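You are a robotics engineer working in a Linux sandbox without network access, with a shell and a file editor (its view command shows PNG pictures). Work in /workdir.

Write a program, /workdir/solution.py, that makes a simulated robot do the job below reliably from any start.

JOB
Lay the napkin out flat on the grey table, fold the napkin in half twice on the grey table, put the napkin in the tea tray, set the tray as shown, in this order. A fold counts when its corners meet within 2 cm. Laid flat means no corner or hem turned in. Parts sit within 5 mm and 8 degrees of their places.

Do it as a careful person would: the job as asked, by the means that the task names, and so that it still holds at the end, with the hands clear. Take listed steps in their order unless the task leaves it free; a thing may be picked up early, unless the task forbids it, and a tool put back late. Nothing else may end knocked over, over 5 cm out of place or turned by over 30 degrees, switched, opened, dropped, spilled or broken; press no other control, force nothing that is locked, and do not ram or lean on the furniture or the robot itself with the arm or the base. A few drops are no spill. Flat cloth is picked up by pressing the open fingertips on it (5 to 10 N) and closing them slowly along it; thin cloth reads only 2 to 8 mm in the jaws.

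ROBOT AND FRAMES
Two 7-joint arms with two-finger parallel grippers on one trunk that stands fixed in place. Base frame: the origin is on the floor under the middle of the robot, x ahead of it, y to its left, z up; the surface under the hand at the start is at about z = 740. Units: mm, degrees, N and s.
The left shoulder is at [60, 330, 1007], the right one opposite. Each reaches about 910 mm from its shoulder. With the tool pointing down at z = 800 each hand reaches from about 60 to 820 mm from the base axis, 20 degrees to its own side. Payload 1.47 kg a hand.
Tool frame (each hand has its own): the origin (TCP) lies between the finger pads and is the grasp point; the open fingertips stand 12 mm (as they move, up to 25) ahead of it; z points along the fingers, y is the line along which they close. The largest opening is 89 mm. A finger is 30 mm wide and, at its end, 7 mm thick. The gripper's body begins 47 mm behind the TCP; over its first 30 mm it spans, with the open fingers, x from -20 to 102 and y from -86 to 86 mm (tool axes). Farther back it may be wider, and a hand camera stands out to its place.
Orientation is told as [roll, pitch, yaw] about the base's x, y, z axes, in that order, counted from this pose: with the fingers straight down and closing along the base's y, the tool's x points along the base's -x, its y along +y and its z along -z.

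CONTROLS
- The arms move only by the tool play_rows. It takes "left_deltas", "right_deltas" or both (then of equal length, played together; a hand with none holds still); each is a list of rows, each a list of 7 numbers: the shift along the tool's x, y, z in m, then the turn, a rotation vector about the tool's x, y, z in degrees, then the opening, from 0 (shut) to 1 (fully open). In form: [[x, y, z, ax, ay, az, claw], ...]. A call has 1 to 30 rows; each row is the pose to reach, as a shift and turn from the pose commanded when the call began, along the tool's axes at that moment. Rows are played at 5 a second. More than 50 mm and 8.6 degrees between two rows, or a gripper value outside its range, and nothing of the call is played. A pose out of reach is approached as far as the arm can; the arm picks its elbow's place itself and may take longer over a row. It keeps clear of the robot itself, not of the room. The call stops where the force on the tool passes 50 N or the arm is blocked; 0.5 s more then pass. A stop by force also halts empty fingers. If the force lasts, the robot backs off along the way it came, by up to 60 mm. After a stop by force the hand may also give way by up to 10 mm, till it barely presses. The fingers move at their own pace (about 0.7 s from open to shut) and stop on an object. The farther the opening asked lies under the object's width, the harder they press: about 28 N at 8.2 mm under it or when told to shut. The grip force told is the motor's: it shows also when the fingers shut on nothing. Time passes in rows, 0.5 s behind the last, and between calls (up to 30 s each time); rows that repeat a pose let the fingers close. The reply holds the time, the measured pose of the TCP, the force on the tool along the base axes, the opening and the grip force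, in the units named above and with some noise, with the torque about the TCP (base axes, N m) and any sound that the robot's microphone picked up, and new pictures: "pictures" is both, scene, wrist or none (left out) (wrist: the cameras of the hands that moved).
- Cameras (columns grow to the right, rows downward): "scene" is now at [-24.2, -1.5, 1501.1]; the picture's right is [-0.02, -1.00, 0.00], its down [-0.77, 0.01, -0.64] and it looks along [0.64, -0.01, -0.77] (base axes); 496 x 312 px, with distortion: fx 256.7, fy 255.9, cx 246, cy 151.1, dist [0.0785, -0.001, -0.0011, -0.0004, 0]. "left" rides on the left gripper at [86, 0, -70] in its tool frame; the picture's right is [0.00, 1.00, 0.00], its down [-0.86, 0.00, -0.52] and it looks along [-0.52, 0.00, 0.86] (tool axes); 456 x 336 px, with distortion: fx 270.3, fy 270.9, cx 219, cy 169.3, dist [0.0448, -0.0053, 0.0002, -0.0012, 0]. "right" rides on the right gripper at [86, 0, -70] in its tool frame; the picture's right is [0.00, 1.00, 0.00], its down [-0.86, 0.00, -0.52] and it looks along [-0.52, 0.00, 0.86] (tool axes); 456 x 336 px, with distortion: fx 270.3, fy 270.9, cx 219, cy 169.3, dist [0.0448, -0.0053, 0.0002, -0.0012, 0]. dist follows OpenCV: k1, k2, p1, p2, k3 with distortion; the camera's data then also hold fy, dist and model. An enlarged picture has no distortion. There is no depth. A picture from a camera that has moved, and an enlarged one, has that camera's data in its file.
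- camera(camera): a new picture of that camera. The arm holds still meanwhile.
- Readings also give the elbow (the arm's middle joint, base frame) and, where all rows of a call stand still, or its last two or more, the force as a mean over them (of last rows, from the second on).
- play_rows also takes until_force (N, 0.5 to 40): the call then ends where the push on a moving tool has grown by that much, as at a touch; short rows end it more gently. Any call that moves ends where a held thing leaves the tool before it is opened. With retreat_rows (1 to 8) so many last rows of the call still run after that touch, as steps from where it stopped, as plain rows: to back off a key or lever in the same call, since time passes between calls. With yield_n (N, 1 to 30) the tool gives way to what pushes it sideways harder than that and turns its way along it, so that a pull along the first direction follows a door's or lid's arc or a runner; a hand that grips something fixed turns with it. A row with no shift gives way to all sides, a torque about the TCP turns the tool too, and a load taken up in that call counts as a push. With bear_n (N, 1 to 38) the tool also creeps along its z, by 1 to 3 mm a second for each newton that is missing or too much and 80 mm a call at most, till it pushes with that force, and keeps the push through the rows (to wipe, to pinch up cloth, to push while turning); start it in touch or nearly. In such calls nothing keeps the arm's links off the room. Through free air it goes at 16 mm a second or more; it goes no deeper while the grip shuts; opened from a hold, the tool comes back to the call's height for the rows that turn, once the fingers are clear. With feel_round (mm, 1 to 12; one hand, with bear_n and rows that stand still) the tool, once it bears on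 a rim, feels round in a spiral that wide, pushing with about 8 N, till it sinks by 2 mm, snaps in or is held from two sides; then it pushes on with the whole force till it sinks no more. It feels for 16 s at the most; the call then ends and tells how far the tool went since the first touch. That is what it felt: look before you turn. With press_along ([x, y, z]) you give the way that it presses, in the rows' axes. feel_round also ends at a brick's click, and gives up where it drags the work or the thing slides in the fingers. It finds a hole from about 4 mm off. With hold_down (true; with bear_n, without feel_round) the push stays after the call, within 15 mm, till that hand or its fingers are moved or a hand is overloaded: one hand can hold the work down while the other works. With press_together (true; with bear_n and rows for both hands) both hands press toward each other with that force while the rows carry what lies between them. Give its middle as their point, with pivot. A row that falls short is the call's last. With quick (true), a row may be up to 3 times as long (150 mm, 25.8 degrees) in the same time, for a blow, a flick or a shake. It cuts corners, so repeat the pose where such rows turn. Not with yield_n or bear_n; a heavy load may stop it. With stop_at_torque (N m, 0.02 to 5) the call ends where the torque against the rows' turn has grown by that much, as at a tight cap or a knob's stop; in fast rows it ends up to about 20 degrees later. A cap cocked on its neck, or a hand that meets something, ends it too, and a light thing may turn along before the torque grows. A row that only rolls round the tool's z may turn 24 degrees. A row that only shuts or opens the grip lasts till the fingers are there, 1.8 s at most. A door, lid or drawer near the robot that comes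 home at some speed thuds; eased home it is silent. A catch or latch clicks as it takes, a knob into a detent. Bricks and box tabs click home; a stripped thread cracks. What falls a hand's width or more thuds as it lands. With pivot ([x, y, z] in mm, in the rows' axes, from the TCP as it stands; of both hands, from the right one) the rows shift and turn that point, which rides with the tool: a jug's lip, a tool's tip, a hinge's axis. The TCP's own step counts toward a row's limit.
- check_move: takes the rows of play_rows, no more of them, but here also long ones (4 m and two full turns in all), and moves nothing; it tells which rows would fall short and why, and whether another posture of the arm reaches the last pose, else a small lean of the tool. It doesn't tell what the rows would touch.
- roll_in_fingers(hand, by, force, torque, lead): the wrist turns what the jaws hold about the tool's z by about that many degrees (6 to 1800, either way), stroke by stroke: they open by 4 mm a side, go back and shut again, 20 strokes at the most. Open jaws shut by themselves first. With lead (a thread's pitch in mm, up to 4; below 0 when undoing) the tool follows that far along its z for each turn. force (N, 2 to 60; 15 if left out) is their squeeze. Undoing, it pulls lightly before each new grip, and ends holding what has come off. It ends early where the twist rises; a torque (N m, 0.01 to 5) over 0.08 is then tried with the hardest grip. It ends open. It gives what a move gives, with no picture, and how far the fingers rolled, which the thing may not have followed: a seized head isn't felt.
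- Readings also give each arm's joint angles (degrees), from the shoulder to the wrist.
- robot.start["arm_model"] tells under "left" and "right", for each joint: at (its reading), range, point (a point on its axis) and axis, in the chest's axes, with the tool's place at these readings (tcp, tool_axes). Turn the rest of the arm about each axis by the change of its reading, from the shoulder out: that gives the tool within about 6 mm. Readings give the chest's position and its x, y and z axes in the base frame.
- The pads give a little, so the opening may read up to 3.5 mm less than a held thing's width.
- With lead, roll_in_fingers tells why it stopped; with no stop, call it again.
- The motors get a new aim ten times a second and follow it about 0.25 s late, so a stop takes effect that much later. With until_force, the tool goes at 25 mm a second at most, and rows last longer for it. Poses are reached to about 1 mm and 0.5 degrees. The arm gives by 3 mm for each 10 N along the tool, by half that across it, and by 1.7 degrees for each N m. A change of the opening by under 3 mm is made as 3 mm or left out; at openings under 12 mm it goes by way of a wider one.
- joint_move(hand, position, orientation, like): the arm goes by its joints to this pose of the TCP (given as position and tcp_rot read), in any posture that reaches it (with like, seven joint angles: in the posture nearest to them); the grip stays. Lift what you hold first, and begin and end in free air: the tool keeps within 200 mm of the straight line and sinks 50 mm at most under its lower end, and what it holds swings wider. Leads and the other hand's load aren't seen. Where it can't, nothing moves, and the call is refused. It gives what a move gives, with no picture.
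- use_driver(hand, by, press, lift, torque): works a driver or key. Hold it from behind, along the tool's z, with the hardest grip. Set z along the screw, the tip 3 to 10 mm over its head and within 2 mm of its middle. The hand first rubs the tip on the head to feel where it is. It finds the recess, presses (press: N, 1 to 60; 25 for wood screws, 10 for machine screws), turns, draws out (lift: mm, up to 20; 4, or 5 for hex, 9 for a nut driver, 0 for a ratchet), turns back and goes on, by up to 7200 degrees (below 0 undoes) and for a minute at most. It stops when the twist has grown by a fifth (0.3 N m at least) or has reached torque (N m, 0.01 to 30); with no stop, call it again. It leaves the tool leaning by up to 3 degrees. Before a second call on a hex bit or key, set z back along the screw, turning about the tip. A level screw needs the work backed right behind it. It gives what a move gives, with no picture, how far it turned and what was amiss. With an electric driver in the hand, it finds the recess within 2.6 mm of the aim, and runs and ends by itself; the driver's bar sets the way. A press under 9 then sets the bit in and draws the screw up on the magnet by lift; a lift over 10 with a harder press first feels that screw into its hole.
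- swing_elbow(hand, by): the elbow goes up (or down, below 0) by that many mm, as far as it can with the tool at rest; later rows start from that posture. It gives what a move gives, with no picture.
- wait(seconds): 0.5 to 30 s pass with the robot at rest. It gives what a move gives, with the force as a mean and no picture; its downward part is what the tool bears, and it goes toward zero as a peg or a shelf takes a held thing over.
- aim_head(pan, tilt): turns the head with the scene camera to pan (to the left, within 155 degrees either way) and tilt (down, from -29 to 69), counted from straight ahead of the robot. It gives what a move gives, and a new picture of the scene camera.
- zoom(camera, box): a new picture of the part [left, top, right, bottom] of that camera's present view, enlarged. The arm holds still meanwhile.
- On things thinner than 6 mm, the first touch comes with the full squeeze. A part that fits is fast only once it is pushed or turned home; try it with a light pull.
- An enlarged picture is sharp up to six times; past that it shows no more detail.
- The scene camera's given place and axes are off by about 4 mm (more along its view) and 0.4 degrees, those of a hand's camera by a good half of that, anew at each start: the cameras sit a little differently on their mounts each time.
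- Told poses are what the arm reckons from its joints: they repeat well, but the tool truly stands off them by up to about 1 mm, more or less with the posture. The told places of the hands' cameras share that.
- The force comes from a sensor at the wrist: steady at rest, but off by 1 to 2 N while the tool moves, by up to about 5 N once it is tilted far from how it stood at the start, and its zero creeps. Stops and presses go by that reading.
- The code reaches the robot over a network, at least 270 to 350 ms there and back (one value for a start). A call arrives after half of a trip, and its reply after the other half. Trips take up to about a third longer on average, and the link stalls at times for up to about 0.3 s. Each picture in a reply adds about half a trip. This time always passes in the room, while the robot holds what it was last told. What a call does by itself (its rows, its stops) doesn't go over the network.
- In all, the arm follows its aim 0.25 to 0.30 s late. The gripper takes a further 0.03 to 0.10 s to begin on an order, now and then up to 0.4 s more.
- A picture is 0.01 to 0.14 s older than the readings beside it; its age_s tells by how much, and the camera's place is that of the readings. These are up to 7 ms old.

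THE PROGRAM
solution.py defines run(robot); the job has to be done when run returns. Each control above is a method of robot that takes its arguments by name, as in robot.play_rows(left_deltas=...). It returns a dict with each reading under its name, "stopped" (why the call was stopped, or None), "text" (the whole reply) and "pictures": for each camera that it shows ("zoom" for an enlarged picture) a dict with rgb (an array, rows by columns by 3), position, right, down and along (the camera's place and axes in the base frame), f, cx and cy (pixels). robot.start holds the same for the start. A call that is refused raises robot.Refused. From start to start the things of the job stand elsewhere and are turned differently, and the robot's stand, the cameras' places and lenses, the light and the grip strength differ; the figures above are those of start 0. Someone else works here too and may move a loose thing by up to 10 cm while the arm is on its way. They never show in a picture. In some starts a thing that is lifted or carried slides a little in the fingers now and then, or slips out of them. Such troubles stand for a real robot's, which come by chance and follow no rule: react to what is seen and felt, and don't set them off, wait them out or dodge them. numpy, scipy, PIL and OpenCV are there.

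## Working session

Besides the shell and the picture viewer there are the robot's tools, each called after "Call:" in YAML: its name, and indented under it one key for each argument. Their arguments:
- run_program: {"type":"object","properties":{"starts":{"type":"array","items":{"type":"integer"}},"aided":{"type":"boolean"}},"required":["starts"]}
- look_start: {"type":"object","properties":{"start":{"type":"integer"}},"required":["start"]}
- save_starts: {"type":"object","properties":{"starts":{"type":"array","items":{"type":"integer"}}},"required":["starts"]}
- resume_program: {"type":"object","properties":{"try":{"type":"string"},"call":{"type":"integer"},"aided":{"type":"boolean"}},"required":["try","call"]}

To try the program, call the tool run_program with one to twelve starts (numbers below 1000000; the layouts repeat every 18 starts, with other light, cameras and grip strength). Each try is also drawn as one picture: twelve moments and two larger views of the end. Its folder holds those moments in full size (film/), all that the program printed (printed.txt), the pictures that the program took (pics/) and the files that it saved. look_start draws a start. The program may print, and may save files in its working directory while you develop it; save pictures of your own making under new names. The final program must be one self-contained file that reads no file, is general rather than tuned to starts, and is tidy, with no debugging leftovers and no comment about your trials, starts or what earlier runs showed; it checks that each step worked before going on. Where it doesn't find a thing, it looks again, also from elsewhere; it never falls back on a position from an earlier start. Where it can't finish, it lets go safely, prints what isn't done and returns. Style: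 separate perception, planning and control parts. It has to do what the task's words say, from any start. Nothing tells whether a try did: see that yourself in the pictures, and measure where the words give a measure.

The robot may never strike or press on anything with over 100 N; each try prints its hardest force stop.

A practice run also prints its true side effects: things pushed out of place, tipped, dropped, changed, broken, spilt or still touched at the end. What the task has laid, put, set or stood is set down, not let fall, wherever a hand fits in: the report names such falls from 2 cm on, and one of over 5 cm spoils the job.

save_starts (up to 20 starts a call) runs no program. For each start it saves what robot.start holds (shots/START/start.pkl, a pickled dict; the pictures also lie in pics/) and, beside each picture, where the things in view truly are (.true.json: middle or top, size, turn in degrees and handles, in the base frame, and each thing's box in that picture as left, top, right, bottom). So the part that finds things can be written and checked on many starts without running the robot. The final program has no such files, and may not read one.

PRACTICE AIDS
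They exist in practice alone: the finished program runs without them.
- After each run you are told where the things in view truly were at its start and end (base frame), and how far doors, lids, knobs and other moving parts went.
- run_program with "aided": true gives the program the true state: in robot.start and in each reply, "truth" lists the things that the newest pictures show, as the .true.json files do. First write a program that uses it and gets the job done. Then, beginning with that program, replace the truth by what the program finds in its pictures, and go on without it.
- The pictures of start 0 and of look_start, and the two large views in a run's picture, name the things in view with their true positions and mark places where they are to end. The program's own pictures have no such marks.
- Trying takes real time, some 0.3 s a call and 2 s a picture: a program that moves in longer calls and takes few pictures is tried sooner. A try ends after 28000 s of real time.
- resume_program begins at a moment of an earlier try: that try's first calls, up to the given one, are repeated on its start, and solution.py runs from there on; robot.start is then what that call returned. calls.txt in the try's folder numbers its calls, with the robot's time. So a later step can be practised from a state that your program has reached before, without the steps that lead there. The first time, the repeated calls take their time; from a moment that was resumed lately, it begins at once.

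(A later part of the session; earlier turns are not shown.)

```bash
cd /workdir && cat src/22_napkin.py src/30_planning.py
```

```text
# ----------------------------------------------------------------------------
# Perception: the napkin
# ----------------------------------------------------------------------------

Room = namedtuple("Room", "near far right left")  # the free part of the table


def yellowness(colours):
    """High for the napkin's yellow, near zero for grey, white and wood in any light."""
    return colours[..., 2] - np.maximum(colours[..., 1], 0.12 - colours[..., 1])


class Cloth:
    """The napkin as it lies in a top view."""

    def __init__(self, view, mask, yellow):
        self.view, self.mask, self.yellow = view, mask, yellow
        self.area = mask.sum() * view.scale ** 2
        self.centre = view.places(mask).mean(0)
        self.whole = not (grown(mask, 3) & ~view.seen).any()
        contour = max(cv2.findContours(mask.astype(np.uint8), cv2.RETR_EXTERNAL, cv2.CHAIN_APPROX_NONE)[0], key=len)
        points = view.place(contour[:, 0])
        if cv2.contourArea(contour, oriented=True) < 0:
            points = points[::-1]
        run = np.r_[0, np.cumsum(np.linalg.norm(np.diff(points, axis=0), axis=1))]
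        # The outline runs anticlockwise in steps of 2 mm.
        self.outline = np.stack([np.interp(np.arange(0, run[-1], 2.0), run, points[:, k]) for k in (0, 1)], 1)

    def across_stripes(self, places, blur=8.0):
        """The direction across the stripes at each place."""
        inner = grown(self.mask, -4 / self.view.scale)
        slope_y, slope_x = np.gradient(cv2.GaussianBlur(self.yellow, (0, 0), 1.0 / self.view.scale))
        doubled = [cv2.GaussianBlur(part * inner, (0, 0), blur / self.view.scale)
                   for part in (slope_x ** 2 - slope_y ** 2, 2 * slope_x * slope_y)]
        angle = np.arctan2(self.view.at(doubled[1], places), self.view.at(doubled[0], places)) / 2
        return np.stack([np.cos(angle), np.sin(angle)], -1)

    def tangents(self, reach=5):
        chords = np.roll(self.outline, -reach, 0) - np.roll(self.outline, reach, 0)
        return chords / np.maximum(np.linalg.norm(chords, axis=1, keepdims=True), 1e-6)


def find_cloth(view):
    """The napkin in a top view, or None."""
    yellow = yellowness(view.tones)
    seeds = grown(grown((yellow > 0.22) & view.seen, -2 / view.scale), 8 / view.scale)
    pieces = blobs(seeds, 3000 / view.scale ** 2)
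    if not pieces:
        return None
    around = grown(pieces[0], 30 / view.scale) & ~grown(pieces[0], 6 / view.scale) & view.seen
    ground, cloth = np.median(yellow[around]), np.percentile(yellow[pieces[0]], 65)
    yellow = ((yellow - ground) / (cloth - ground)).astype(np.float32)
    mask = (yellow > 0.45) & grown(pieces[0], 12 / view.scale) & view.seen
    mask = grown(grown(mask, -1 / view.scale), 1 / view.scale)
    mask = grown(grown(mask, 7 / view.scale), -7 / view.scale)
    return Cloth(view, ndimage.binary_fill_holes(blobs(mask)[0]), yellow)


def longest_hem(cloth):
    """The longest stretch of the outline on which the stripes end, and its inward normals."""
    tangents = cloth.tangents()
    inward = tangents[:, ::-1] * [-1, 1]
    across = cloth.across_stripes(cloth.outline + 12 * inward)
    deep = cloth.view.at(cloth.mask.astype(float), cloth.outline + 40 * inward) > 0.5
    score = np.where((abs((across * tangents).sum(1)) > 0.7) & deep, 1.0, -1.5)
    best, total, first = (0.0, 0, 1), 0.0, 0
    for k, value in enumerate(np.tile(score, 2)):
        total, first = (total + value, first) if total > 0 else (value, k)
        if total > best[0] and k - first < len(score):
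            best = (total, first, k + 1)
    stretch = np.arange(best[1], best[2]) % len(score)
    return cloth.outline[stretch], inward[stretch]


class Sheet:
    """The rectangle that fits the napkin's outline. Side k faces angle + 90 k; side 0 is the far one."""

    def __init__(self, cloth):
        outline, tangents = cloth.outline, cloth.tangents(8)
        angles = np.arctan2(tangents[:, 1], tangents[:, 0])
        angle = np.angle(np.exp(4j * angles).sum()) / 4
        for _ in range(3):
            angle = np.angle(np.exp(4j * angles[np.cos(4 * (angles - angle)) > 0.85]).sum() + 1e-6) / 4
        self.angle = float(np.degrees(angle))
        self.normals = np.array([unit(self.angle + 90 * k) for k in range(4)])
        self.sides = np.zeros(4)
        for k, normal in enumerate(self.normals):
            out = outline @ normal
            on_side = (out > out.max() - 25) & (abs(tangents @ normal) < 0.25)
            self.sides[k] = np.median(out[on_side]) if on_side.any() else out.max()
        corner_gaps = np.linalg.norm(outline[None] - self.corners[:, None], axis=2).min(1)
        self.worst_gap = max(corner_gaps.max(), abs((outline @ self.normals.T - self.sides).max(1)).max())
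        self.bluntness = [self.missing_tip(outline, k) for k in range(4)]
        self.add_white_hem(cloth)

    def missing_tip(self, outline, k):
        """By how much corner k falls short of the point where the two hems beside it would meet."""
        inside = (self.corners[k] - outline) @ self.normals[[k, (k + 1) % 4]].T
        hems = [inside[(along > 32) & (along < 75) & (across < 28), i] for i, (across, along)
                in enumerate((inside.T, inside.T[::-1]))]
        return (inside.sum(1).min() - sum(np.median(hem) if len(hem) else 0 for hem in hems)) / np.sqrt(2)

    def add_white_hem(self, cloth):
        """The yellow outline leaves out a white hem: it lies along the stripes, on the paler side."""
        across = cloth.across_stripes(self.centre[None], 40.0)[0]
        first = int(abs(across @ self.normals[1]) > 0.7)
        paleness = cloth.view.tones[..., 0] + cloth.view.tones[..., 2]
        scores = []
        for k in (first, first + 2):
            hem = np.linspace(self.corners[k - 1], self.corners[k], 30)[3:-3]
            on, beyond = (cloth.view.at(paleness, hem + out * self.normals[k]) for out in (4, 11))
            scores.append(np.median(on - beyond))
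        self.white_side = first + 2 * int(scores[1] > scores[0])
        self.sides[self.white_side] += STRIPE

    @property
    def corners(self):
        """Corner k lies between the sides k and k + 1."""
        feet = self.sides[:, None] * self.normals
        return feet + np.roll(feet, -1, 0)

    @property
    def centre(self):
        return self.corners.mean(0)

    @property
    def size(self):
        return self.sides[:2] + self.sides[2:]


def stripe_edge(cloth, sheet, place, inward):
    """The point of a side hem, near the place, that lies a whole number of stripes from the white hem."""
    if sheet.white_side % 2:
        return place
    runs, lanes = np.arange(-20.0, 20.1, 0.5), np.multiply.outer(np.arange(0.0, 24.0, 2.0), inward)
    ahead = -sheet.normals[sheet.white_side]
    yellow = cloth.view.at(cloth.yellow, place + lanes[:, None] + np.multiply.outer(runs + STRIPE / 2, ahead)).mean(0)
    yellow = ndimage.gaussian_filter1d(yellow, STRIPE, mode="nearest") + (abs(runs) > STRIPE_PITCH / 2)
    return place + runs[yellow.argmin()] * ahead


def centre_line(cloth, sheet):
    """Where the line along the middle of a strip meets its right hem, and that line's direction."""
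    places = cloth.view.places(cloth.mask)
    runs = places @ sheet.normals[1]
    right, left = (places[abs(runs - run) < 12].mean(0) for run in (25 - sheet.sides[3], sheet.sides[1] - 40))
    along = unit(azimuth(left - right))
    return right - 25 * along, along


def find_room(cloth):
    """The free part of the table round the napkin, or None if an edge is not in the picture."""
    view = cloth.view
    left = find_edge(view, cloth.centre, cloth.mask, "left")
    near = left and find_edge(view, cloth.centre, cloth.mask | (view.y > left(view.x)), "near")
    if near is None:
        return None
    near = near(cloth.centre[1] - 100)
    left = left(near + 110)
    table = (view.x > near + 10) & (view.x < near + 400) & (view.y < left - 10) & view.seen & ~grown(cloth.mask, 15)
    warmth = view.tones[..., 1] - np.median(view.tones[..., 1][table])
    things = grown(grown(table & (warmth > 0.1) & (view.y < cloth.centre[1] - 150), -4), 4)
    return Room(near, min(near + 385, 850), max(view.y[things].max(initial=-np.inf) + 30, -77), left)


def overlength(picture, place, sheet, inward):
    """By how much more cloth lies on the far side of a pinched place than on its near side."""
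    view = TopView(picture, place, 200)
    runs, lanes = np.arange(45.0, 170.0), np.multiply.outer(np.arange(50.0, 75.0, 4.0), inward)
    lengths = []
    for way in (sheet.normals[0], sheet.normals[2]):
        yellow = view.at(yellowness(view.tones), place + lanes[:, None] + np.multiply.outer(runs, way))
        cloth = np.pad(yellow > np.percentile(yellow[:, :50], 70) / 2, ((0, 0), (20, 20)))
        cloth = ndimage.binary_closing(cloth, np.ones((1, 13)))[:, 20:]
        lengths.append(np.median([row.argmax() + row[row.argmax():].argmin() for row in cloth]))
    return lengths[0] - lengths[1] + STRIPE * {0: 1, 2: -1}.get(sheet.white_side, 0)


# ----------------------------------------------------------------------------
# Planning: the napkin
# ----------------------------------------------------------------------------

Grip = namedtuple("Grip", "place heading")
HANG = 134.0  # how far the pack hangs under the fingertips that hold its spine


def hem_middle(cloth):
    """A place just inside the middle of the longest free hem, heading into the cloth."""
    hem, inward = longest_hem(cloth)
    middle = len(hem) // 2
    heading = azimuth(inward[max(middle - 10, 0):middle + 10].mean(0))
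    return Grip(hem[middle] + 22 * unit(heading), wrap(heading, 90))


def within(room, place, margin):
    return np.clip(place, [room.near + margin, room.right + margin], [room.far - margin, room.left - margin])


def corner_towards(cloth, room, direction, inset=38.0):
    """A place to press on, just inside the cloth's farthest point in that direction."""
    tip = cloth.outline[np.argmax(cloth.outline @ unit(direction))]
    place = tip - inset * unit(azimuth(tip - cloth.centre))
    return np.array([max(place[0], room.near + 22), min(place[1], room.left - 22)])


def room_corner(room, direction):
    """How far a corner of the cloth may be drawn in that direction."""
    ahead, leftward = unit(direction) > 0
    return np.array([room.far - 65 if ahead else room.near + 70, room.left - 40 if leftward else room.right + 35])


def is_open(sheet, slack):
    """Whether the napkin shows its whole square, with no corner or hem turned in."""
    return sheet.worst_gap < 11 and max(sheet.bluntness) < 9 and sheet.size.min() > NAPKIN - slack


def is_nearly_open(sheet):
    return sheet.worst_gap < 45 and sheet.size.min() > NAPKIN - 30


def has_size(sheet, depth, width):
    return sheet.worst_gap < 30 and (abs(sheet.size - [depth, width]) < 28).all()


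def middle_line(cloth, sheet):
    """For each hand its end of the line that halves the sheet from left to right, its camera outside."""
    outward = {hand: side * sheet.normals[1] for hand, side in SIDE.items()}
    ends = {hand: stripe_edge(cloth, sheet, sheet.centre + (sheet.size[1] / 2 - 14) * out, -out)
            for hand, out in outward.items()}
    return {hand: Grip(ends[hand], azimuth(ends["left"] - ends["right"]) + 90 * (side - 1)) for hand, side in SIDE.items()}


def ready_to_fold(sheet, room):
    """Whether the sheet lies wholly on the table, where both hands can take it."""
    on_table = sheet.corners[:, 0].min() > room.near and sheet.corners[:, 1].max() < room.left
    reach = distance(sheet.corners[2:].mean(0), SHOULDER["right"][:2])
    return on_table and reach < 690 and abs(sheet.angle) < 20


def folding_place(room):
    return np.array([room.near + 175, room.right + NAPKIN / 2])


def tow(sheet, side, centre, inset=30.0):
    """Where to press inside that side, and where to draw that place to, to bring the sheet square to a new centre."""
    out, heading = sheet.size[side % 2] / 2 - inset, 90 * (side % 2)
    return (Grip(sheet.centre + out * sheet.normals[side], heading + sheet.angle),
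            Grip(centre + out * unit(90 * side), heading))


def overhanging(sheet, room, side, by):
    """The sheet's centre when its near side (2) or its left side (1) hangs so far over the table's edge."""
    x, y = folding_place(room)
    return np.array([room.near - by + sheet.size[0] / 2, y] if side == 2 else [x, room.left + by - sheet.size[1] / 2])


def leaning_back(hand, point, heading, by):
    """The pinch whose fingers point back towards the robot by as near that angle as the arm's reach allows."""
    poses = [pinch_at(point, heading, (change - by, 0)) for change in sorted(np.arange(-30, 60, 2.5), key=abs)]
    return min(poses, key=lambda pose: max(abs(arm_span(hand, pose) - 435) - 190, 0))


def carrying(point, heading, slant, tilt=0.0):
    """The pose that holds a hanging pack by its upper edge, which runs along the heading.

    The fingers come in at the slant within the pack's plane; the tilt turns that plane about the edge.
    """
    turn = Rotation.from_rotvec([*tilt * unit(heading), 0], degrees=True).as_matrix()
    return pinch_at(point, *heading_and_lean(turn @ tool_axes(heading, slant * unit(heading))))


def handing_over(place, slant):
    """The left hand's pose, holding the pack by its closed corner, and the right hand's round the middle of its spine."""
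    spine, inward = (np.r_[0, unit(slant + turn)] for turn in (-135, -45))
    corner = over_table(place, 220)
    return carrying(corner, 90, slant), carrying(corner + ALONG * spine + 7 * inward, -90, -45 - slant)


def way_into(tray):
    """The right hand's poses that draw a hanging pack over the tray's right rim, which combs its corners straight."""
    heading = (tray.row + 90) % 180 - 90
    path = ((0, 200, 0), (145, 180, 0), (145, HANG + 4, 0), (90, HANG + 4, 10), (45, 105, 25), (0, 65, 40), (-48, 26, 45))
    for slant in range(0, 31, 2):
        poses = [carrying(over_table(tray.bed + run * unit(heading - 90), height), heading, slant, -tilt)
                 for run, height, tilt in path]
        if max(arm_span("right", pose) for pose in poses) < 635:
            break
    return poses
```

```bash
cd /workdir && cat src/40_control.py
```

```text
# ----------------------------------------------------------------------------
# Control
# ----------------------------------------------------------------------------

PARKED = {hand: tcp_at([400, 420 * side, 1030], 0, opening=FULL_OPEN) for hand, side in SIDE.items()}


class Arms:
    """Moves the hands along poses and keeps the robot's latest readings."""

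    def __init__(self, robot):
        self.robot = robot
        self.readings = dict(robot.start)
        self.camera_error = {hand: np.zeros(2) for hand in HANDS}  # along the picture's right and down
        self.opening = {hand: 0.0 if self.readings[hand + "_grip_force"] > 10 else self.width(hand) for hand in HANDS}

    def call(self, control, **arguments):
        try:
            reply = getattr(self.robot, control)(**arguments)
        except self.robot.Refused as refusal:
            raise Failed(f"the robot refused a move: {refusal}") from None
        self.readings.update(reply)
        return reply

    def width(self, hand):
        return self.readings[hand + "_gripper_width"]

    def holds(self, hand):
        return self.width(hand) > self.opening[hand] + 0.7

    def force(self, hand):
        return np.array(self.readings[hand + "_ft_force"])

    def measured(self, hand):
        """Where the hand stands, its opening being the one last asked for."""
        axes = Rotation.from_euler("xyz", self.readings[hand + "_tcp_rot"], degrees=True).as_matrix()
        heading, lean = heading_and_lean(axes @ np.diag([-1.0, 1.0, -1.0]))
        position = np.array(self.readings[hand + "_position"], float)
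        return tcp_at(position, wrap(heading, azimuth(position - SHOULDER[hand])), lean, self.opening[hand])

    def pose(self, hand):
        """Where the hand was told to stand: it gives way to the force on it."""
        pose, force = self.measured(hand), self.force(hand)
        if np.linalg.norm(force) < 2.5:
            return pose
        axes = axes_of(pose)
        return shifted(pose, -axes @ (axes.T @ force * [0.15, 0.15, 0.3]))

    def move(self, ways, step=45.0, turn=8.0, **options):
        """Takes each named hand through its list of poses, the hands in step with each other."""
        now = {hand: self.pose(hand) for hand in ways}
        rows = {hand: [] for hand in ways}
        for goals in zip(*ways.values()):
            goals = {hand: np.array(goal, float) for hand, goal in zip(ways, goals)}
            count = 1
            for hand, goal in goals.items():
                goal[3] = wrap(goal[3], azimuth(goal[:3] - SHOULDER[hand]))
                change = goal - now[hand]
                count = max(count, np.linalg.norm(change[:3]) / step, np.linalg.norm(change[3:6]) / turn)
            for hand, goal in goals.items():
                rows[hand] += list(np.linspace(now[hand], goal, int(np.ceil(count)) + 1)[1:])
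            now = goals
        return self.play(rows, **options)

    def go(self, hand, *poses, **options):
        return self.move({hand: poses}, **options)

    def play(self, rows, **options):
        count = len(next(iter(rows.values())))
        base = {hand: self.pose(hand) for hand in HANDS}
        if min(gap_between(*(rows[h][k] if h in rows else base[h] for h in HANDS)) for k in range(count)) < 0:
            raise Failed("the hands would meet")
        for first in range(0, count, 30):
            deltas = {}
            for hand in rows:
                part = rows[hand][first:first + 30]
                deltas[hand + "_deltas"] = [self.row(base[hand], pose) for pose in part]
                base[hand], self.opening[hand] = part[-1], part[-1][6]
            reply = self.call("play_rows", **deltas, **options)
            if reply["stopped"] and "left the tool" in reply["stopped"]:
                raise Slipped("what was held has slipped out")
            if reply["stopped"]:
                if "until_force" not in options:
                    raise Failed("a move was stopped: " + reply["stopped"])
                break
            if "out of reach" in reply["text"] and any(distance(self.pose(h)[:3], base[h][:3]) > 10 for h in rows):
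                raise Failed("a place is out of reach")
        return reply

    @staticmethod
    def row(base, pose):
        back = axes_of(base).T
        turn = Rotation.from_matrix(back @ axes_of(pose)).as_rotvec(degrees=True)
        return np.r_[back @ (pose[:3] - base[:3]) / 1000, turn, np.clip(pose[6] / FULL_OPEN, 0, 1)].tolist()

    def swing(self, hand, pose, posture=None):
        """Goes through free air to the pose, ending near the posture given or in the plain elbow-up one."""
        out = azimuth(pose[:3] - SHOULDER[hand])
        side = SIDE[hand]
        angles = Rotation.from_matrix(axes_of(pose) @ np.diag([-1.0, 1.0, -1.0])).as_euler("xyz", degrees=True)
        self.call("joint_move", hand=hand, position=pose[:3].tolist(), orientation=angles.tolist(),
                  like=posture or [-side * out, 0, 0, 100, 0, 70, side * wrap(pose[3] - out)])
        if abs(self.opening[hand] - pose[6]) > 1:
            self.go(hand, pose, pose, pose)

    def park(self, hand):
        if distance(self.pose(hand)[:3], PARKED[hand][:3]) > 20:
            self.go(hand, PARKED[hand])

    def rise(self, hands, by):
        """Lifts the hands straight up, whether or not they lose hold of something on the way."""
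        poses = {hand: shifted(self.pose(hand), [0, 0, by]) for hand in hands}
        for _ in range(3):
            with suppress(Slipped):
                return self.move({hand: [pose] for hand, pose in poses.items()})

    def creep(self, hand, pose):
        """Goes slowly to the pose. Tells whether the tool met something on the way and stopped there."""
        return bool(self.go(hand, pose, step=2.5, until_force=3.0)["stopped"])

    def picture(self, hand):
        picture = self.call("camera", camera=hand)["pictures"][hand]
        error = self.camera_error[hand] @ [picture["right"], picture["down"]]
        return {**picture, "position": picture["position"] - error}

    def calibrate(self, hand, pictures, places):
        """Learns how the camera sits from where one thing is seen in two pictures with different headings."""
        first, second = (np.array([picture["right"][:2], picture["down"][:2]]) for picture in pictures)
        error = np.linalg.solve((first - second).T, places[0] - places[1])
        if np.linalg.norm(error) > 9:
            raise Failed("a thing has moved between two pictures")
        self.camera_error[hand] += error
```

```bash
cd /workdir && cat src/50_napkin_steps.py
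```

```text
# ----------------------------------------------------------------------------
# Steps: the napkin
# ----------------------------------------------------------------------------

VIEW_HEIGHT = 440.0
PINCH_OPENING = 40.0
OVERHANG = 24.0                        # of a hem that is to be taken by its faces
SCOOP_GAP = 7.0                        # between the table's edge and the fingertips that take it
SCOOP_POSTURE = [-90, 45, 60, 115, -10, 55, -20]  # leaves the shoulder room to turn while the hand comes inward
CORNER_BITE = 30.0                     # how far they reach over the pack's closed corner


class NapkinWork:
    """Spreads, folds and stows the napkin."""

    def __init__(self, arms):
        self.arms = arms
        self.room = None                # the free part of the table
        self.cloth = self.sheet = None  # the napkin as last seen

    def find(self):
        """Looks over the table, from one place after another, for the napkin and the room round it."""
        self.arms.swing("right", PARKED["right"])
        for place in ((470, 280), (600, 340), (400, 200), (560, 100)):
            self.arms.swing("left", camera_at(over_table(place, 520), 0))
            picture = self.arms.picture("left")
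            cloth = find_cloth(TopView(picture, picture["position"], 420, fingers=True))
            self.room = self.room or (cloth and find_room(cloth))
            if cloth and self.room:
                return self.look(cloth.centre)
        raise Failed("the napkin is not to be seen on the table")

    def look(self, centre, heading=0.0):
        """Looks down on the napkin with the left hand's camera."""
        self.arms.park("right")
        for _ in range(3):
            self.arms.swing("left", camera_at(over_table(centre - 55 * unit(heading), VIEW_HEIGHT), heading))
            picture = self.arms.picture("left")
            self.cloth = find_cloth(TopView(picture, picture["position"], 380, fingers=True))
            if self.cloth is None or self.cloth.whole or distance(self.cloth.centre, centre) < 15:
                break
            centre = self.cloth.centre
        if self.cloth is None:
            raise Failed("the napkin is not where it was expected")
        self.sheet = Sheet(self.cloth)

    def calibrate(self):
        """Sees the napkin with the hand turned two ways: the difference tells how the camera sits."""
        pictures, places = [], []
        for heading in (-75, 0):
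            self.look(self.sheet.centre, heading)
            pictures.append(self.cloth.view.picture)
            places.append(self.cloth.centre)
        self.arms.calibrate("left", pictures, places)
        self.look(self.sheet.centre)

    def slide(self, starts, goals, opening):
        """Presses the fingertips on the cloth and draws it over the table."""
        def tips(hand, grip, height):
            lean = lean_to_reach(hand, over_table(grip.place, 0))
            return tips_at(over_table(grip.place, height), grip.heading, lean, opening)

        self.arms.move({h: [tips(h, starts[h], 110), tips(h, starts[h], 8)] for h in starts})
        self.arms.move({h: [tips(h, starts[h], 3)] * 4 + [tips(h, goals[h], 3)] * 2 for h in starts},
                       step=18, turn=5, bear_n=4)
        self.arms.rise(starts, 90)

    def drag(self, start, goal, opening=80.0):
        self.slide({"left": start}, {"left": goal}, opening)
        turn = Rotation.from_euler("z", goal.heading - start.heading, degrees=True).as_matrix()[:2, :2]
        self.look(goal.place + turn @ (self.cloth.centre - start.place))

    def drag_hem(self, _):
        self.drag(hem_middle(self.cloth), Grip(np.array([self.room.near + 200, self.room.right + 25]), 90))

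    def drag_corner(self, direction):
        """Draws a corner as far as there is room: what is turned under behind it rolls out."""
        self.drag(Grip(corner_towards(self.cloth, self.room, direction), 90),
                  Grip(room_corner(self.room, direction), 90), 20)

    def stretch(self, direction):
        """Holds a corner down with the right hand and draws the opposite one away, to pull pleats out."""
        held, drawn = (corner_towards(self.cloth, self.room, d) for d in (direction, direction + 180))
        slack = np.clip(NAPKIN * np.sqrt(2) - 76 - distance(held, drawn), 0, 120)
        goal = within(self.room._replace(far=np.inf), drawn + (slack + 12) * unit(azimuth(drawn - held)), 15)
        self.slide({"left": Grip(drawn, 90), "right": Grip(held, 90)},
                   {"left": Grip(goal, 90), "right": Grip(held, 90)}, 20)
        self.look(self.cloth.centre)

    def comb(self, side):
        """Slides one side over the table's edge, where what is turned under falls open, and draws the sheet back."""
        for inset in (30, 76):
            self.drag(*tow(self.sheet, side, overhanging(self.sheet, self.room, side, inset - 18), inset))
        self.drag(*tow(self.sheet, (side + 2) % 4, folding_place(self.room)))

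    def flatten(self):
        """Opens the heap by one of its hems, then drags, stretches and combs it until it lies as a whole square."""
        moves = [(self.drag_corner, 45), (self.drag_corner, -135), (self.stretch, -135),
                 (self.drag_corner, 135), (self.drag_corner, -45), (self.stretch, -45)]
        for count, (move, direction) in enumerate([(self.drag_hem, None)] + moves * 3):
            for side in (2, 1):
                if is_nearly_open(self.sheet):
                    self.comb(side)
                    if is_open(self.sheet, max(11, count + 6)) and ready_to_fold(self.sheet, self.room):
                        return
            move(direction)
        raise Failed("the napkin does not come flat")

    def work_fingers(self, grips, start, end):
        """Presses the fingertips on the cloth, takes them slowly from one opening to the other and lifts a little."""
        def tips(hand, height, opening):
            return opened(tips_at(over_table(grips[hand].place, height), grips[hand].heading, opening=start), opening)

        self.arms.move({h: [tips(h, 12, start)] for h in grips})
        openings = [start] * 7 + list(np.linspace(start, end, 9)) + [end] * 3
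        with suppress(Slipped):
            self.arms.move({h: [tips(h, 5, opening) for opening in openings] for h in grips}, bear_n=10)
        self.arms.rise(grips, 30)

    def unevenness(self, grips):
        """By how much the two halves of the pinched napkin differ in length, at the worse of its two sides."""
        if not all(map(self.arms.holds, HANDS)):
            return np.inf
        return max(abs(overlength(self.arms.picture(hand), grips[hand].place, self.sheet, -side * self.sheet.normals[1]))
                   for hand, side in SIDE.items())

    def pinch_middle(self):
        """Pinches both ends of the middle line; where a fingertip has slipped, smooths the cloth and starts again."""
        for allowed in (12, 16, 20):
            grips = middle_line(self.cloth, self.sheet)
            self.arms.move({h: [tips_at(over_table(grip.place, 130), grip.heading, opening=PINCH_OPENING)]
                            for h, grip in grips.items()})
            self.work_fingers(grips, PINCH_OPENING, 0)
            if self.unevenness(grips) < allowed:
                return grips
            self.work_fingers(grips, 0, PINCH_OPENING + 25)
            self.arms.rise(HANDS, 80)
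            self.look(self.sheet.centre)
            self.flatten()
        raise Failed("the napkin could not be pinched at its middle")

    def fold_once(self):
        """Lifts the flat napkin by its middle line and draws it, doubled, back onto the table over the near edge."""
        grips = self.pinch_middle()
        half = distance(grips["left"].place, grips["right"].place) / 2
        edge = np.array([self.room.near, folding_place(self.room)[1]])

        def pose(hand, centre, height, back, opening=0.0, turn=0.0):
            point = over_table(centre + SIDE[hand] * half * unit(turn + 90), height)
            return opened(leaning_back(hand, point, turn + 90 * SIDE[hand], back), opening)

        path = ((-55, 150, 10), (-55, 80, 28), (10, 60, 28), (90, 35, 24), (160, 12, 18), (185, 10, 18))
        release = ((185, 10, 18, 12), (189, 10, 18, 24), (199, 11, 18, 28), (219, 20, 18, 28), (225, 45, 18, 28),
                   (175, 120, 10, 40))
        self.arms.move({h: [pose(h, self.sheet.centre - [40, 0], 150, 0, turn=grips["left"].heading - 90)]
                        + [pose(h, edge + [run, 0], *rest) for run, *rest in path] for h in HANDS}, step=20, turn=4)
        self.arms.move({h: [pose(h, edge + [run, 0], *rest) for run, *rest in release] for h in HANDS}, step=20)
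        self.look(edge + [140, 0])
        if not has_size(self.sheet, NAPKIN / 2, NAPKIN):
            raise Failed("the first fold is not true")

    def measure_left_edge(self):
        edge = find_edge(self.cloth.view, self.cloth.centre, self.cloth.mask, "left")
        if edge and abs(edge(self.room.near + 110) - self.room.left) < 12:
            self.room = self.room._replace(left=edge(self.room.near + 110))

    def scoop(self, place):
        """Brings a finger up under the cloth that overhangs the left edge and shuts on it. Tells whether it holds."""
        def pose(out, height, opening):
            return lower_finger_at(over_table(place + [0, out], height), 0, (0, -65), opening)

        above = pinch_at(over_table(place + [0, 30], 130), 0, (0, -50), 64)
        self.arms.swing("left", shifted(above, [0, 0, 60]), SCOOP_POSTURE)
        self.arms.go("left", above, pose(55, -30, 64), pose(0, -30, 64))
        self.arms.go("left", *[pose(0, 0, opening) for opening in (64, 64, 48, 32, 20, 8, 0, 0, 0, 0)], step=12)
        if self.arms.holds("left"):
            return True
        self.arms.go("left", pose(0, 0, 30), pose(40, 0, 30), above)
        return False

    def take_strip_end(self):
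        """Slides the strip's left end over the table's edge and takes it. Tells its centre line and where on it."""
        length, left_end = self.sheet.size[1], self.room.left + OVERHANG
        for count in range(5):
            right_end, along = centre_line(self.cloth, self.sheet)
            self.drag(Grip(right_end + (length - 50) * along, azimuth(along)),
                      Grip(np.array([self.room.near + 100, left_end - 50]), 90))
            right_end, along = centre_line(self.cloth, self.sheet)
            run = (self.room.left + SCOOP_GAP - right_end[1]) / along[1]
            lies_well = abs(right_end[1] + length - left_end) < 5 + count and abs(along[0]) < 0.05 + 0.02 * count
            if lies_well and self.scoop(right_end + run * along - [10, 0]):
                return right_end - [10, 0], along, run, length - run
        raise Failed("the end of the folded napkin could not be taken")

    def fold_again(self):
        """Takes the strip's left end by its faces and lays it on the other end."""
        self.measure_left_edge()
        right_end, along, start, end = self.take_strip_end()
        end += 4

        def pose(run, height, lean, opening=0.0):
            return pinch_at(over_table(right_end + run * along, height), azimuth(along) - 90, lean * along, opening)

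        path = ((.02, 20, -55), (.15, 50, -30), (.35, 75, 0), (.6, 75, 20), (.85, 45, 40), (1, 20, 50))
        self.arms.go("left", *[pose(start + share * (end - start), height, lean) for share, height, lean in path], step=20)
        self.arms.go("left", pose(end, 20, 50, 20), pose(end, 20, 50, 20), pose(end - 30, 40, 50, 20),
                     pose(end - 40, 120, 30, 40), step=15)
        self.look(right_end + [0, NAPKIN / 4])
        if not has_size(self.sheet, NAPKIN / 2, NAPKIN / 2):
            raise Failed("the second fold is not true")

    def lift_pack(self):
        """Turns the pack's closed corner over the table's edge, takes it there and lifts it."""
        corner = np.array([self.room.near + 140, self.room.left + SCOOP_GAP + CORNER_BITE])
        start = Grip(self.sheet.centre, self.sheet.angle)
        goal = Grip(corner - self.sheet.size / 2 @ [unit(45), unit(135)], 45)
        for _ in range(3):
            self.drag(start, goal)
            tip = max(self.sheet.corners, key=lambda point: point[1])
            place = np.array([tip[0], self.room.left + SCOOP_GAP])
            if abs(tip[1] - corner[1]) < 10 and self.scoop(place):
                self.arms.go("left", pinch_at(over_table(place, 25), 0, (0, -60)),
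                             pinch_at(over_table(place - [20, 40], 110), 0, (0, -30)),
                             pinch_at(over_table([min(place[0] - 30, 470), place[1] - 90], 220), 0), step=30)
                return
            start = Grip(goal.place + tip - corner, self.sheet.angle % 90)
        raise Failed("the corner of the folded napkin could not be taken")

    def hand_over(self):
        """Passes the hanging pack to the right hand, which takes it by the middle of its spine."""
        place = np.array([np.clip(self.room.near + 150, 410, 520), self.room.right + 150])
        left, right = handing_over(place, -22)
        self.arms.go("left", left, step=30)
        self.arms.swing("right", opened(shifted(right, [0, -120, 70]), 76))
        inward = axes_of(right)[:, 2]
        for deeper in (0, 12, 24):
            self.arms.go("right", opened(shifted(right, -60 * inward), 76),
                         *[opened(shifted(right, deeper * inward), opening) for opening in (76, 55, 35, 20, 8, 0, 0, 0, 0)], step=20)
            if self.arms.holds("right"):
                break
        else:
            raise Failed("the right hand has missed the napkin")
        left, right = handing_over(place, -45)
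        self.arms.move({"left": [left], "right": [shifted(right, [0, 0, -deeper])]}, turn=5)
        back = -axes_of(left)[:, 2]
        self.arms.go("left", *[opened(shifted(left, away * back), 30) for away in (0, 0, 50, 150)], step=25)

    def lay_in(self, tray):
        """Lays the hanging pack in the tray and slips the lower finger out from under it."""
        way = way_into(tray)
        back = unit(way[0][3] + 90)
        self.arms.go("right", shifted(self.arms.pose("right"), [0, -30, 20]), *way[:2], step=30, turn=6)
        self.arms.go("right", *way[2:], step=15)
        self.arms.go("right", *[opened(shifted(way[-1], [*away * back, up]), 22)
                                for away, up in ((0, 0), (0, 0), (28, 22), (20, 100))], step=15)
```

```bash
cd /workdir && cat src/24_tea_set.py src/32_tea_plan.py
```

```text
# ----------------------------------------------------------------------------
# Perception: the tea set
#
# Colours are taken relative to the table's grey, which removes the camera's cast.
# ----------------------------------------------------------------------------

def ramp(values, low, high):
    return np.clip((values - low) / (high - low), 0, 1).astype(np.float32)


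def redness(colours):
    return ramp(colours[..., 1] - colours[..., 2], 0.2, 0.55)


def is_copper(colours):
    return (colours[..., 1] > 0.36) & (colours[..., 2] > 0.31) & (colours[..., 1] - colours[..., 2] < 0.3)


def red_edges(colours, scale):
    return ramp(np.hypot(*np.gradient(cv2.GaussianBlur(redness(colours), (0, 0), 1.0 / scale), scale)), 0, 0.22)


def green_lines(colours, scale):
    warmth = cv2.GaussianBlur(colours[..., 1].astype(np.float32), (0, 0), 1.0 / scale)
    dip = cv2.morphologyEx(warmth, cv2.MORPH_BLACKHAT, disc(7 / scale))
    return ramp(dip, 0.012, 0.04 if scale > 0.7 else 0.08) * (warmth < 0.07)


def brass_lines(colours, scale):
    return ramp(cv2.morphologyEx(colours[..., 0].astype(np.float32), cv2.MORPH_TOPHAT, disc(4 / scale)), 0.08, 0.3)


# A round thing, the circle by which it is found, and the usual height of that circle over the table.
Kind = namedtuple("Kind", "name radius height level lines")
SAUCER = Kind("saucer", 28.8, 13.5, 17.0, red_edges)
BEAKER = Kind("beaker", 23.3, 50.0, 57.0, green_lines)
CADDY = Kind("caddy", 22.0, 60.0, 65.0, None)
WIDE_RING = Kind("wide ring", 32.4, 2.0, TRAY_FLOOR + 2, brass_lines)
SMALL_RING = Kind("small ring", 25.4, 2.0, TRAY_FLOOR + 2, brass_lines)


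class Part(namedtuple("Part", "centre axis", defaults=[(0.0, 0.0, 1.0)])):
    @property
    def place(self):
        return self.centre[:2]

    @property
    def tilt(self):
        return float(np.degrees(np.arccos(np.clip(self.axis[2], -1, 1))))


def table_grey(picture, near):
    """The table's colour in a picture that shows more bare table than anything else."""
    view = TopView(picture, picture["position"], 350, 3.0, fingers=True)
    return np.median(view.tones[view.seen & (view.x > near + 5)], axis=0)


def find_circles(picture, grey, kind, around, reach, least=0.55):
    """The centres of the things of that kind within reach of a place, the nearest first."""
    scale = 0.4 if reach < 80 else 1.0
    view = TopView(picture, around, reach + kind.radius + 5, scale, TABLE + kind.level, fingers=reach > 80)
    half = int((kind.radius + 4) / scale)
    steps = np.arange(-half, half + 1) * scale
    kernel = np.exp(-0.5 * (np.hypot(*np.meshgrid(steps, steps)) - kind.radius) ** 2)
    match = cv2.filter2D(kind.lines(view.tones - grey, scale) * view.seen, -1, kernel / kernel.sum())
    match[np.hypot(view.x - around[0], view.y - around[1]) > reach] = 0
    centres = []
    while match.max() > least:
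        top = match >= 0.97 * match.max()
        best = view.place(np.unravel_index(match.argmax(), match.shape)[::-1])
        away = np.hypot(view.x - best[0], view.y - best[1])
        centres.append(view.places(top & (away < 3)).mean(0))
        match[away < 1.6 * kind.radius] = 0
    return sorted(centres, key=lambda centre: distance(centre, around))


def find_copper(picture, grey, near):
    """The middle of the largest copper thing on the table, in a list of one or none."""
    view = TopView(picture, picture["position"], 450, 1.5, TABLE + 35, fingers=True)
    mask = is_copper(view.tones - grey) & view.seen & (view.x > near + 25)
    return [view.places(piece).mean(0) for piece in blobs(grown(grown(mask, -2), 3), 150)[:1]]


class Tray(namedtuple("Tray", "centre row")):
    """The tray's middle, and the direction of the row of rings: the rings lie to the left of it."""

    def place(self, along, leftward):
        return self.centre + along * unit(self.row) + leftward * unit(self.row + 90)

    def ring(self, k):
        return self.place(74.0 * k, 107.0)

    @property
    def bed(self):
        """The middle of the napkin's compartment."""
        return self.place(0, -50.0)


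def outline_contrast(picture, colours, points, gap):
    """How clearly a warm thing ends along the outline of the points, from 0 to 1."""
    hull = cv2.convexHull(project(picture, points).astype(np.float32))[:, 0]
    sides = np.roll(hull, -1, 0) - hull
    lengths = np.linalg.norm(sides, axis=1)
    outward = sides[:, ::-1] * [1, -1] / lengths[:, None]
    pixels = hull + np.multiply.outer(np.linspace(0.05, 0.95, 10), sides)
    step = sample(colours, pixels - gap * outward) - sample(colours, pixels + gap * outward)
    return np.average(np.tanh(3 * (step[..., 1] + step[..., 2]) + abs(step[..., 0])).mean(0), weights=lengths)


def fit_outline(pictures, shape, guesses):
    """The pose at which the points shape(pose) outline a warm thing resting on the table or the board. Or None."""
    def misfit(pose, images, gap):
        points = shape(pose)
        afloat = max(abs(points[:, 2].min() - TABLE - 4) - 6, 0)
        return 0.01 * afloat - np.mean([outline_contrast(*pair, points, gap) for pair in zip(pictures, images)])

    for gap, keep in ((8.0, 3), (4.0, 2), (1.5, 1)):
        images = [cv2.GaussianBlur(tones(picture["rgb"]), (0, 0), gap / 2) for picture in pictures]
        steps = np.eye(len(guesses[0]) + 1)[:, 1:] * 1.5 * gap
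        fits = sorted((optimize.minimize(misfit, guess, (images, gap), "Nelder-Mead",
                                         options=dict(initial_simplex=guess + steps, xatol=gap / 15, fatol=1))
                       for guess in guesses), key=lambda fit: fit.fun)[:keep]
        guesses = [fit.x for fit in fits]
    return guesses[0] if fits[0].fun < -0.45 else None


def find_tray(picture, grey, near):
    """The tray in a picture that shows most of it, or None."""
    def shape(pose):
        corners = [Tray(pose[:2], pose[2]).place(*corner) for corner in np.array(TRAY_SIZE) / 2 * CORNERS]
        return np.array([over_table(corner, height) for corner in corners for height in (8, 17)])

    view = TopView(picture, picture["position"], 450, 1.5, TABLE + 15, fingers=True)
    colours = view.tones - grey
    wood = (colours[..., 1] > 0.22) & (colours[..., 1] < 0.42) & (colours[..., 0] < -0.25) & (view.x > near + 10)
    pieces = blobs(grown(grown(wood & view.seen, -2), 4), 6000)
    if not pieces:
        return None
    centre, _, angle = cv2.minAreaRect(view.places(pieces[0]).astype(np.float32))
    pose = fit_outline([picture], shape, [np.r_[centre, angle + turn] for turn in (0, 90)])
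    if pose is None:
        return None
    trays = [Tray(pose[:2], (pose[2] + 90) % 180 + turn) for turn in (-90, 90)]
    return max(trays, key=lambda tray: sum(len(find_circles(picture, grey, kind, tray.ring(k), 12, 0.4))
                                           for k, kind in ((-1, WIDE_RING), (0, SMALL_RING), (1, WIDE_RING))))


def ground_heights(picture, grey, places):
    """How high the bare table, the pale board or the dark tray stands at each place."""
    colours = sample(tones(picture["rgb"]), project(picture, np.insert(places, 2, TABLE + 9, axis=-1))) - grey
    return 9.0 * (colours[..., 1] > 0.1) + 9.0 * (colours[..., 1] > 0.25)


def cylinder_points(centre, axis, heights, angles, towards=(1.0, 0.1, 0.01)):
    """Points on the caddy's wall; the angles count round its axis from the given direction."""
    side = np.cross(axis, towards)
    side /= np.linalg.norm(side)
    rim = CADDY.radius * unit(np.asarray(angles)).T @ [np.cross(side, axis), side]
    return centre + np.multiply.outer(heights, axis)[:, None] + rim


def find_caddy(pictures, around):
    """The caddy as a Part, its axis pointing to the lid, from pictures taken at different places. Or None."""
    def shape(pose):
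        axis = leaning(pose[3:]).apply([0, 0, 1])
        return cylinder_points(pose[:3], axis, [-29.3, 29.3], np.arange(0, 360, 15.0)).reshape(-1, 3)

    leans = [(0, 0)] + [80 * unit(turn) for turn in (0, 45, 90, 135)]
    pose = fit_outline(pictures, shape, [np.r_[over_table(around, 32), lean] for lean in leans])
    if pose is None:
        return None
    centre, axis = pose[:3], leaning(pose[3:]).apply([0, 0, 1])
    if abs(axis[2]) > 0.7:
        return Part(centre, axis * np.sign(axis[2]))
    return Part(centre, max((axis, -axis), key=lambda way: sum(groove_depth(p, centre, way) for p in pictures)))


def groove_depth(picture, centre, axis):
    """How dark a line runs round the caddy where the lid's edge would be if the axis pointed to the lid."""
    wall = cylinder_points(centre, axis, np.arange(6, 24, 0.5), np.arange(-45, 46, 3.0), picture["position"] - centre)
    light = sample(tones(picture["rgb"])[..., 0], project(picture, wall)).mean(1)
    return (np.minimum(light[:-10], light[10:]) - light[5:-5]).max()
# ----------------------------------------------------------------------------
# Planning: the tea set
# ----------------------------------------------------------------------------

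def strain(pose):
    """By how much a pose of the right hand lies outside the arm's easy range."""
    return max(abs(arm_span("right", pose) - 435) - 165, 0)


def headings_at(place):
    """The headings that the right hand can take at a place, the most natural first."""
    return azimuth(place - SHOULDER["right"][:2]) + np.array(sorted(range(-130, 131, 10), key=abs))


def view_from_above(place):
    poses = [camera_at(over_table(place, 250), heading) for heading in headings_at(place)]
    return min(poses, key=strain)


def holding(kind, place, height, heading, lean):
    """The hand round an upright part, its fingertips at that height and leaning forward by lean."""
    tips = over_table(place + 12 * np.tan(np.radians(lean)) * unit(heading), height)
    return tips_at(tips, heading, lean * unit(heading), 2 * kind.radius)


def grasp_heading(kind, place, lean, others, ground):
    """The heading that keeps the fingers off the other parts, with even ground under both."""
    def cost(heading):
        ahead, across = unit(heading), unit(heading + 90)
        reach = np.multiply.outer(np.linspace(-1, 1, 15) * (kind.radius + 36), across)
        crowding = sum(max(58 - np.linalg.norm(place + reach - other, axis=1).min(), 0) for other in others)
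        tips = [place + side * (kind.radius + 11) * across + np.outer([-14, 0, 14], ahead) for side in (-1, 1)]
        under = ground(np.array(tips)).max(1) * (kind is SAUCER)
        return crowding + np.ptp(under) + 0.3 * under.max() + strain(holding(kind, place, 10, heading, lean))

    return min(headings_at(place), key=cost)
```

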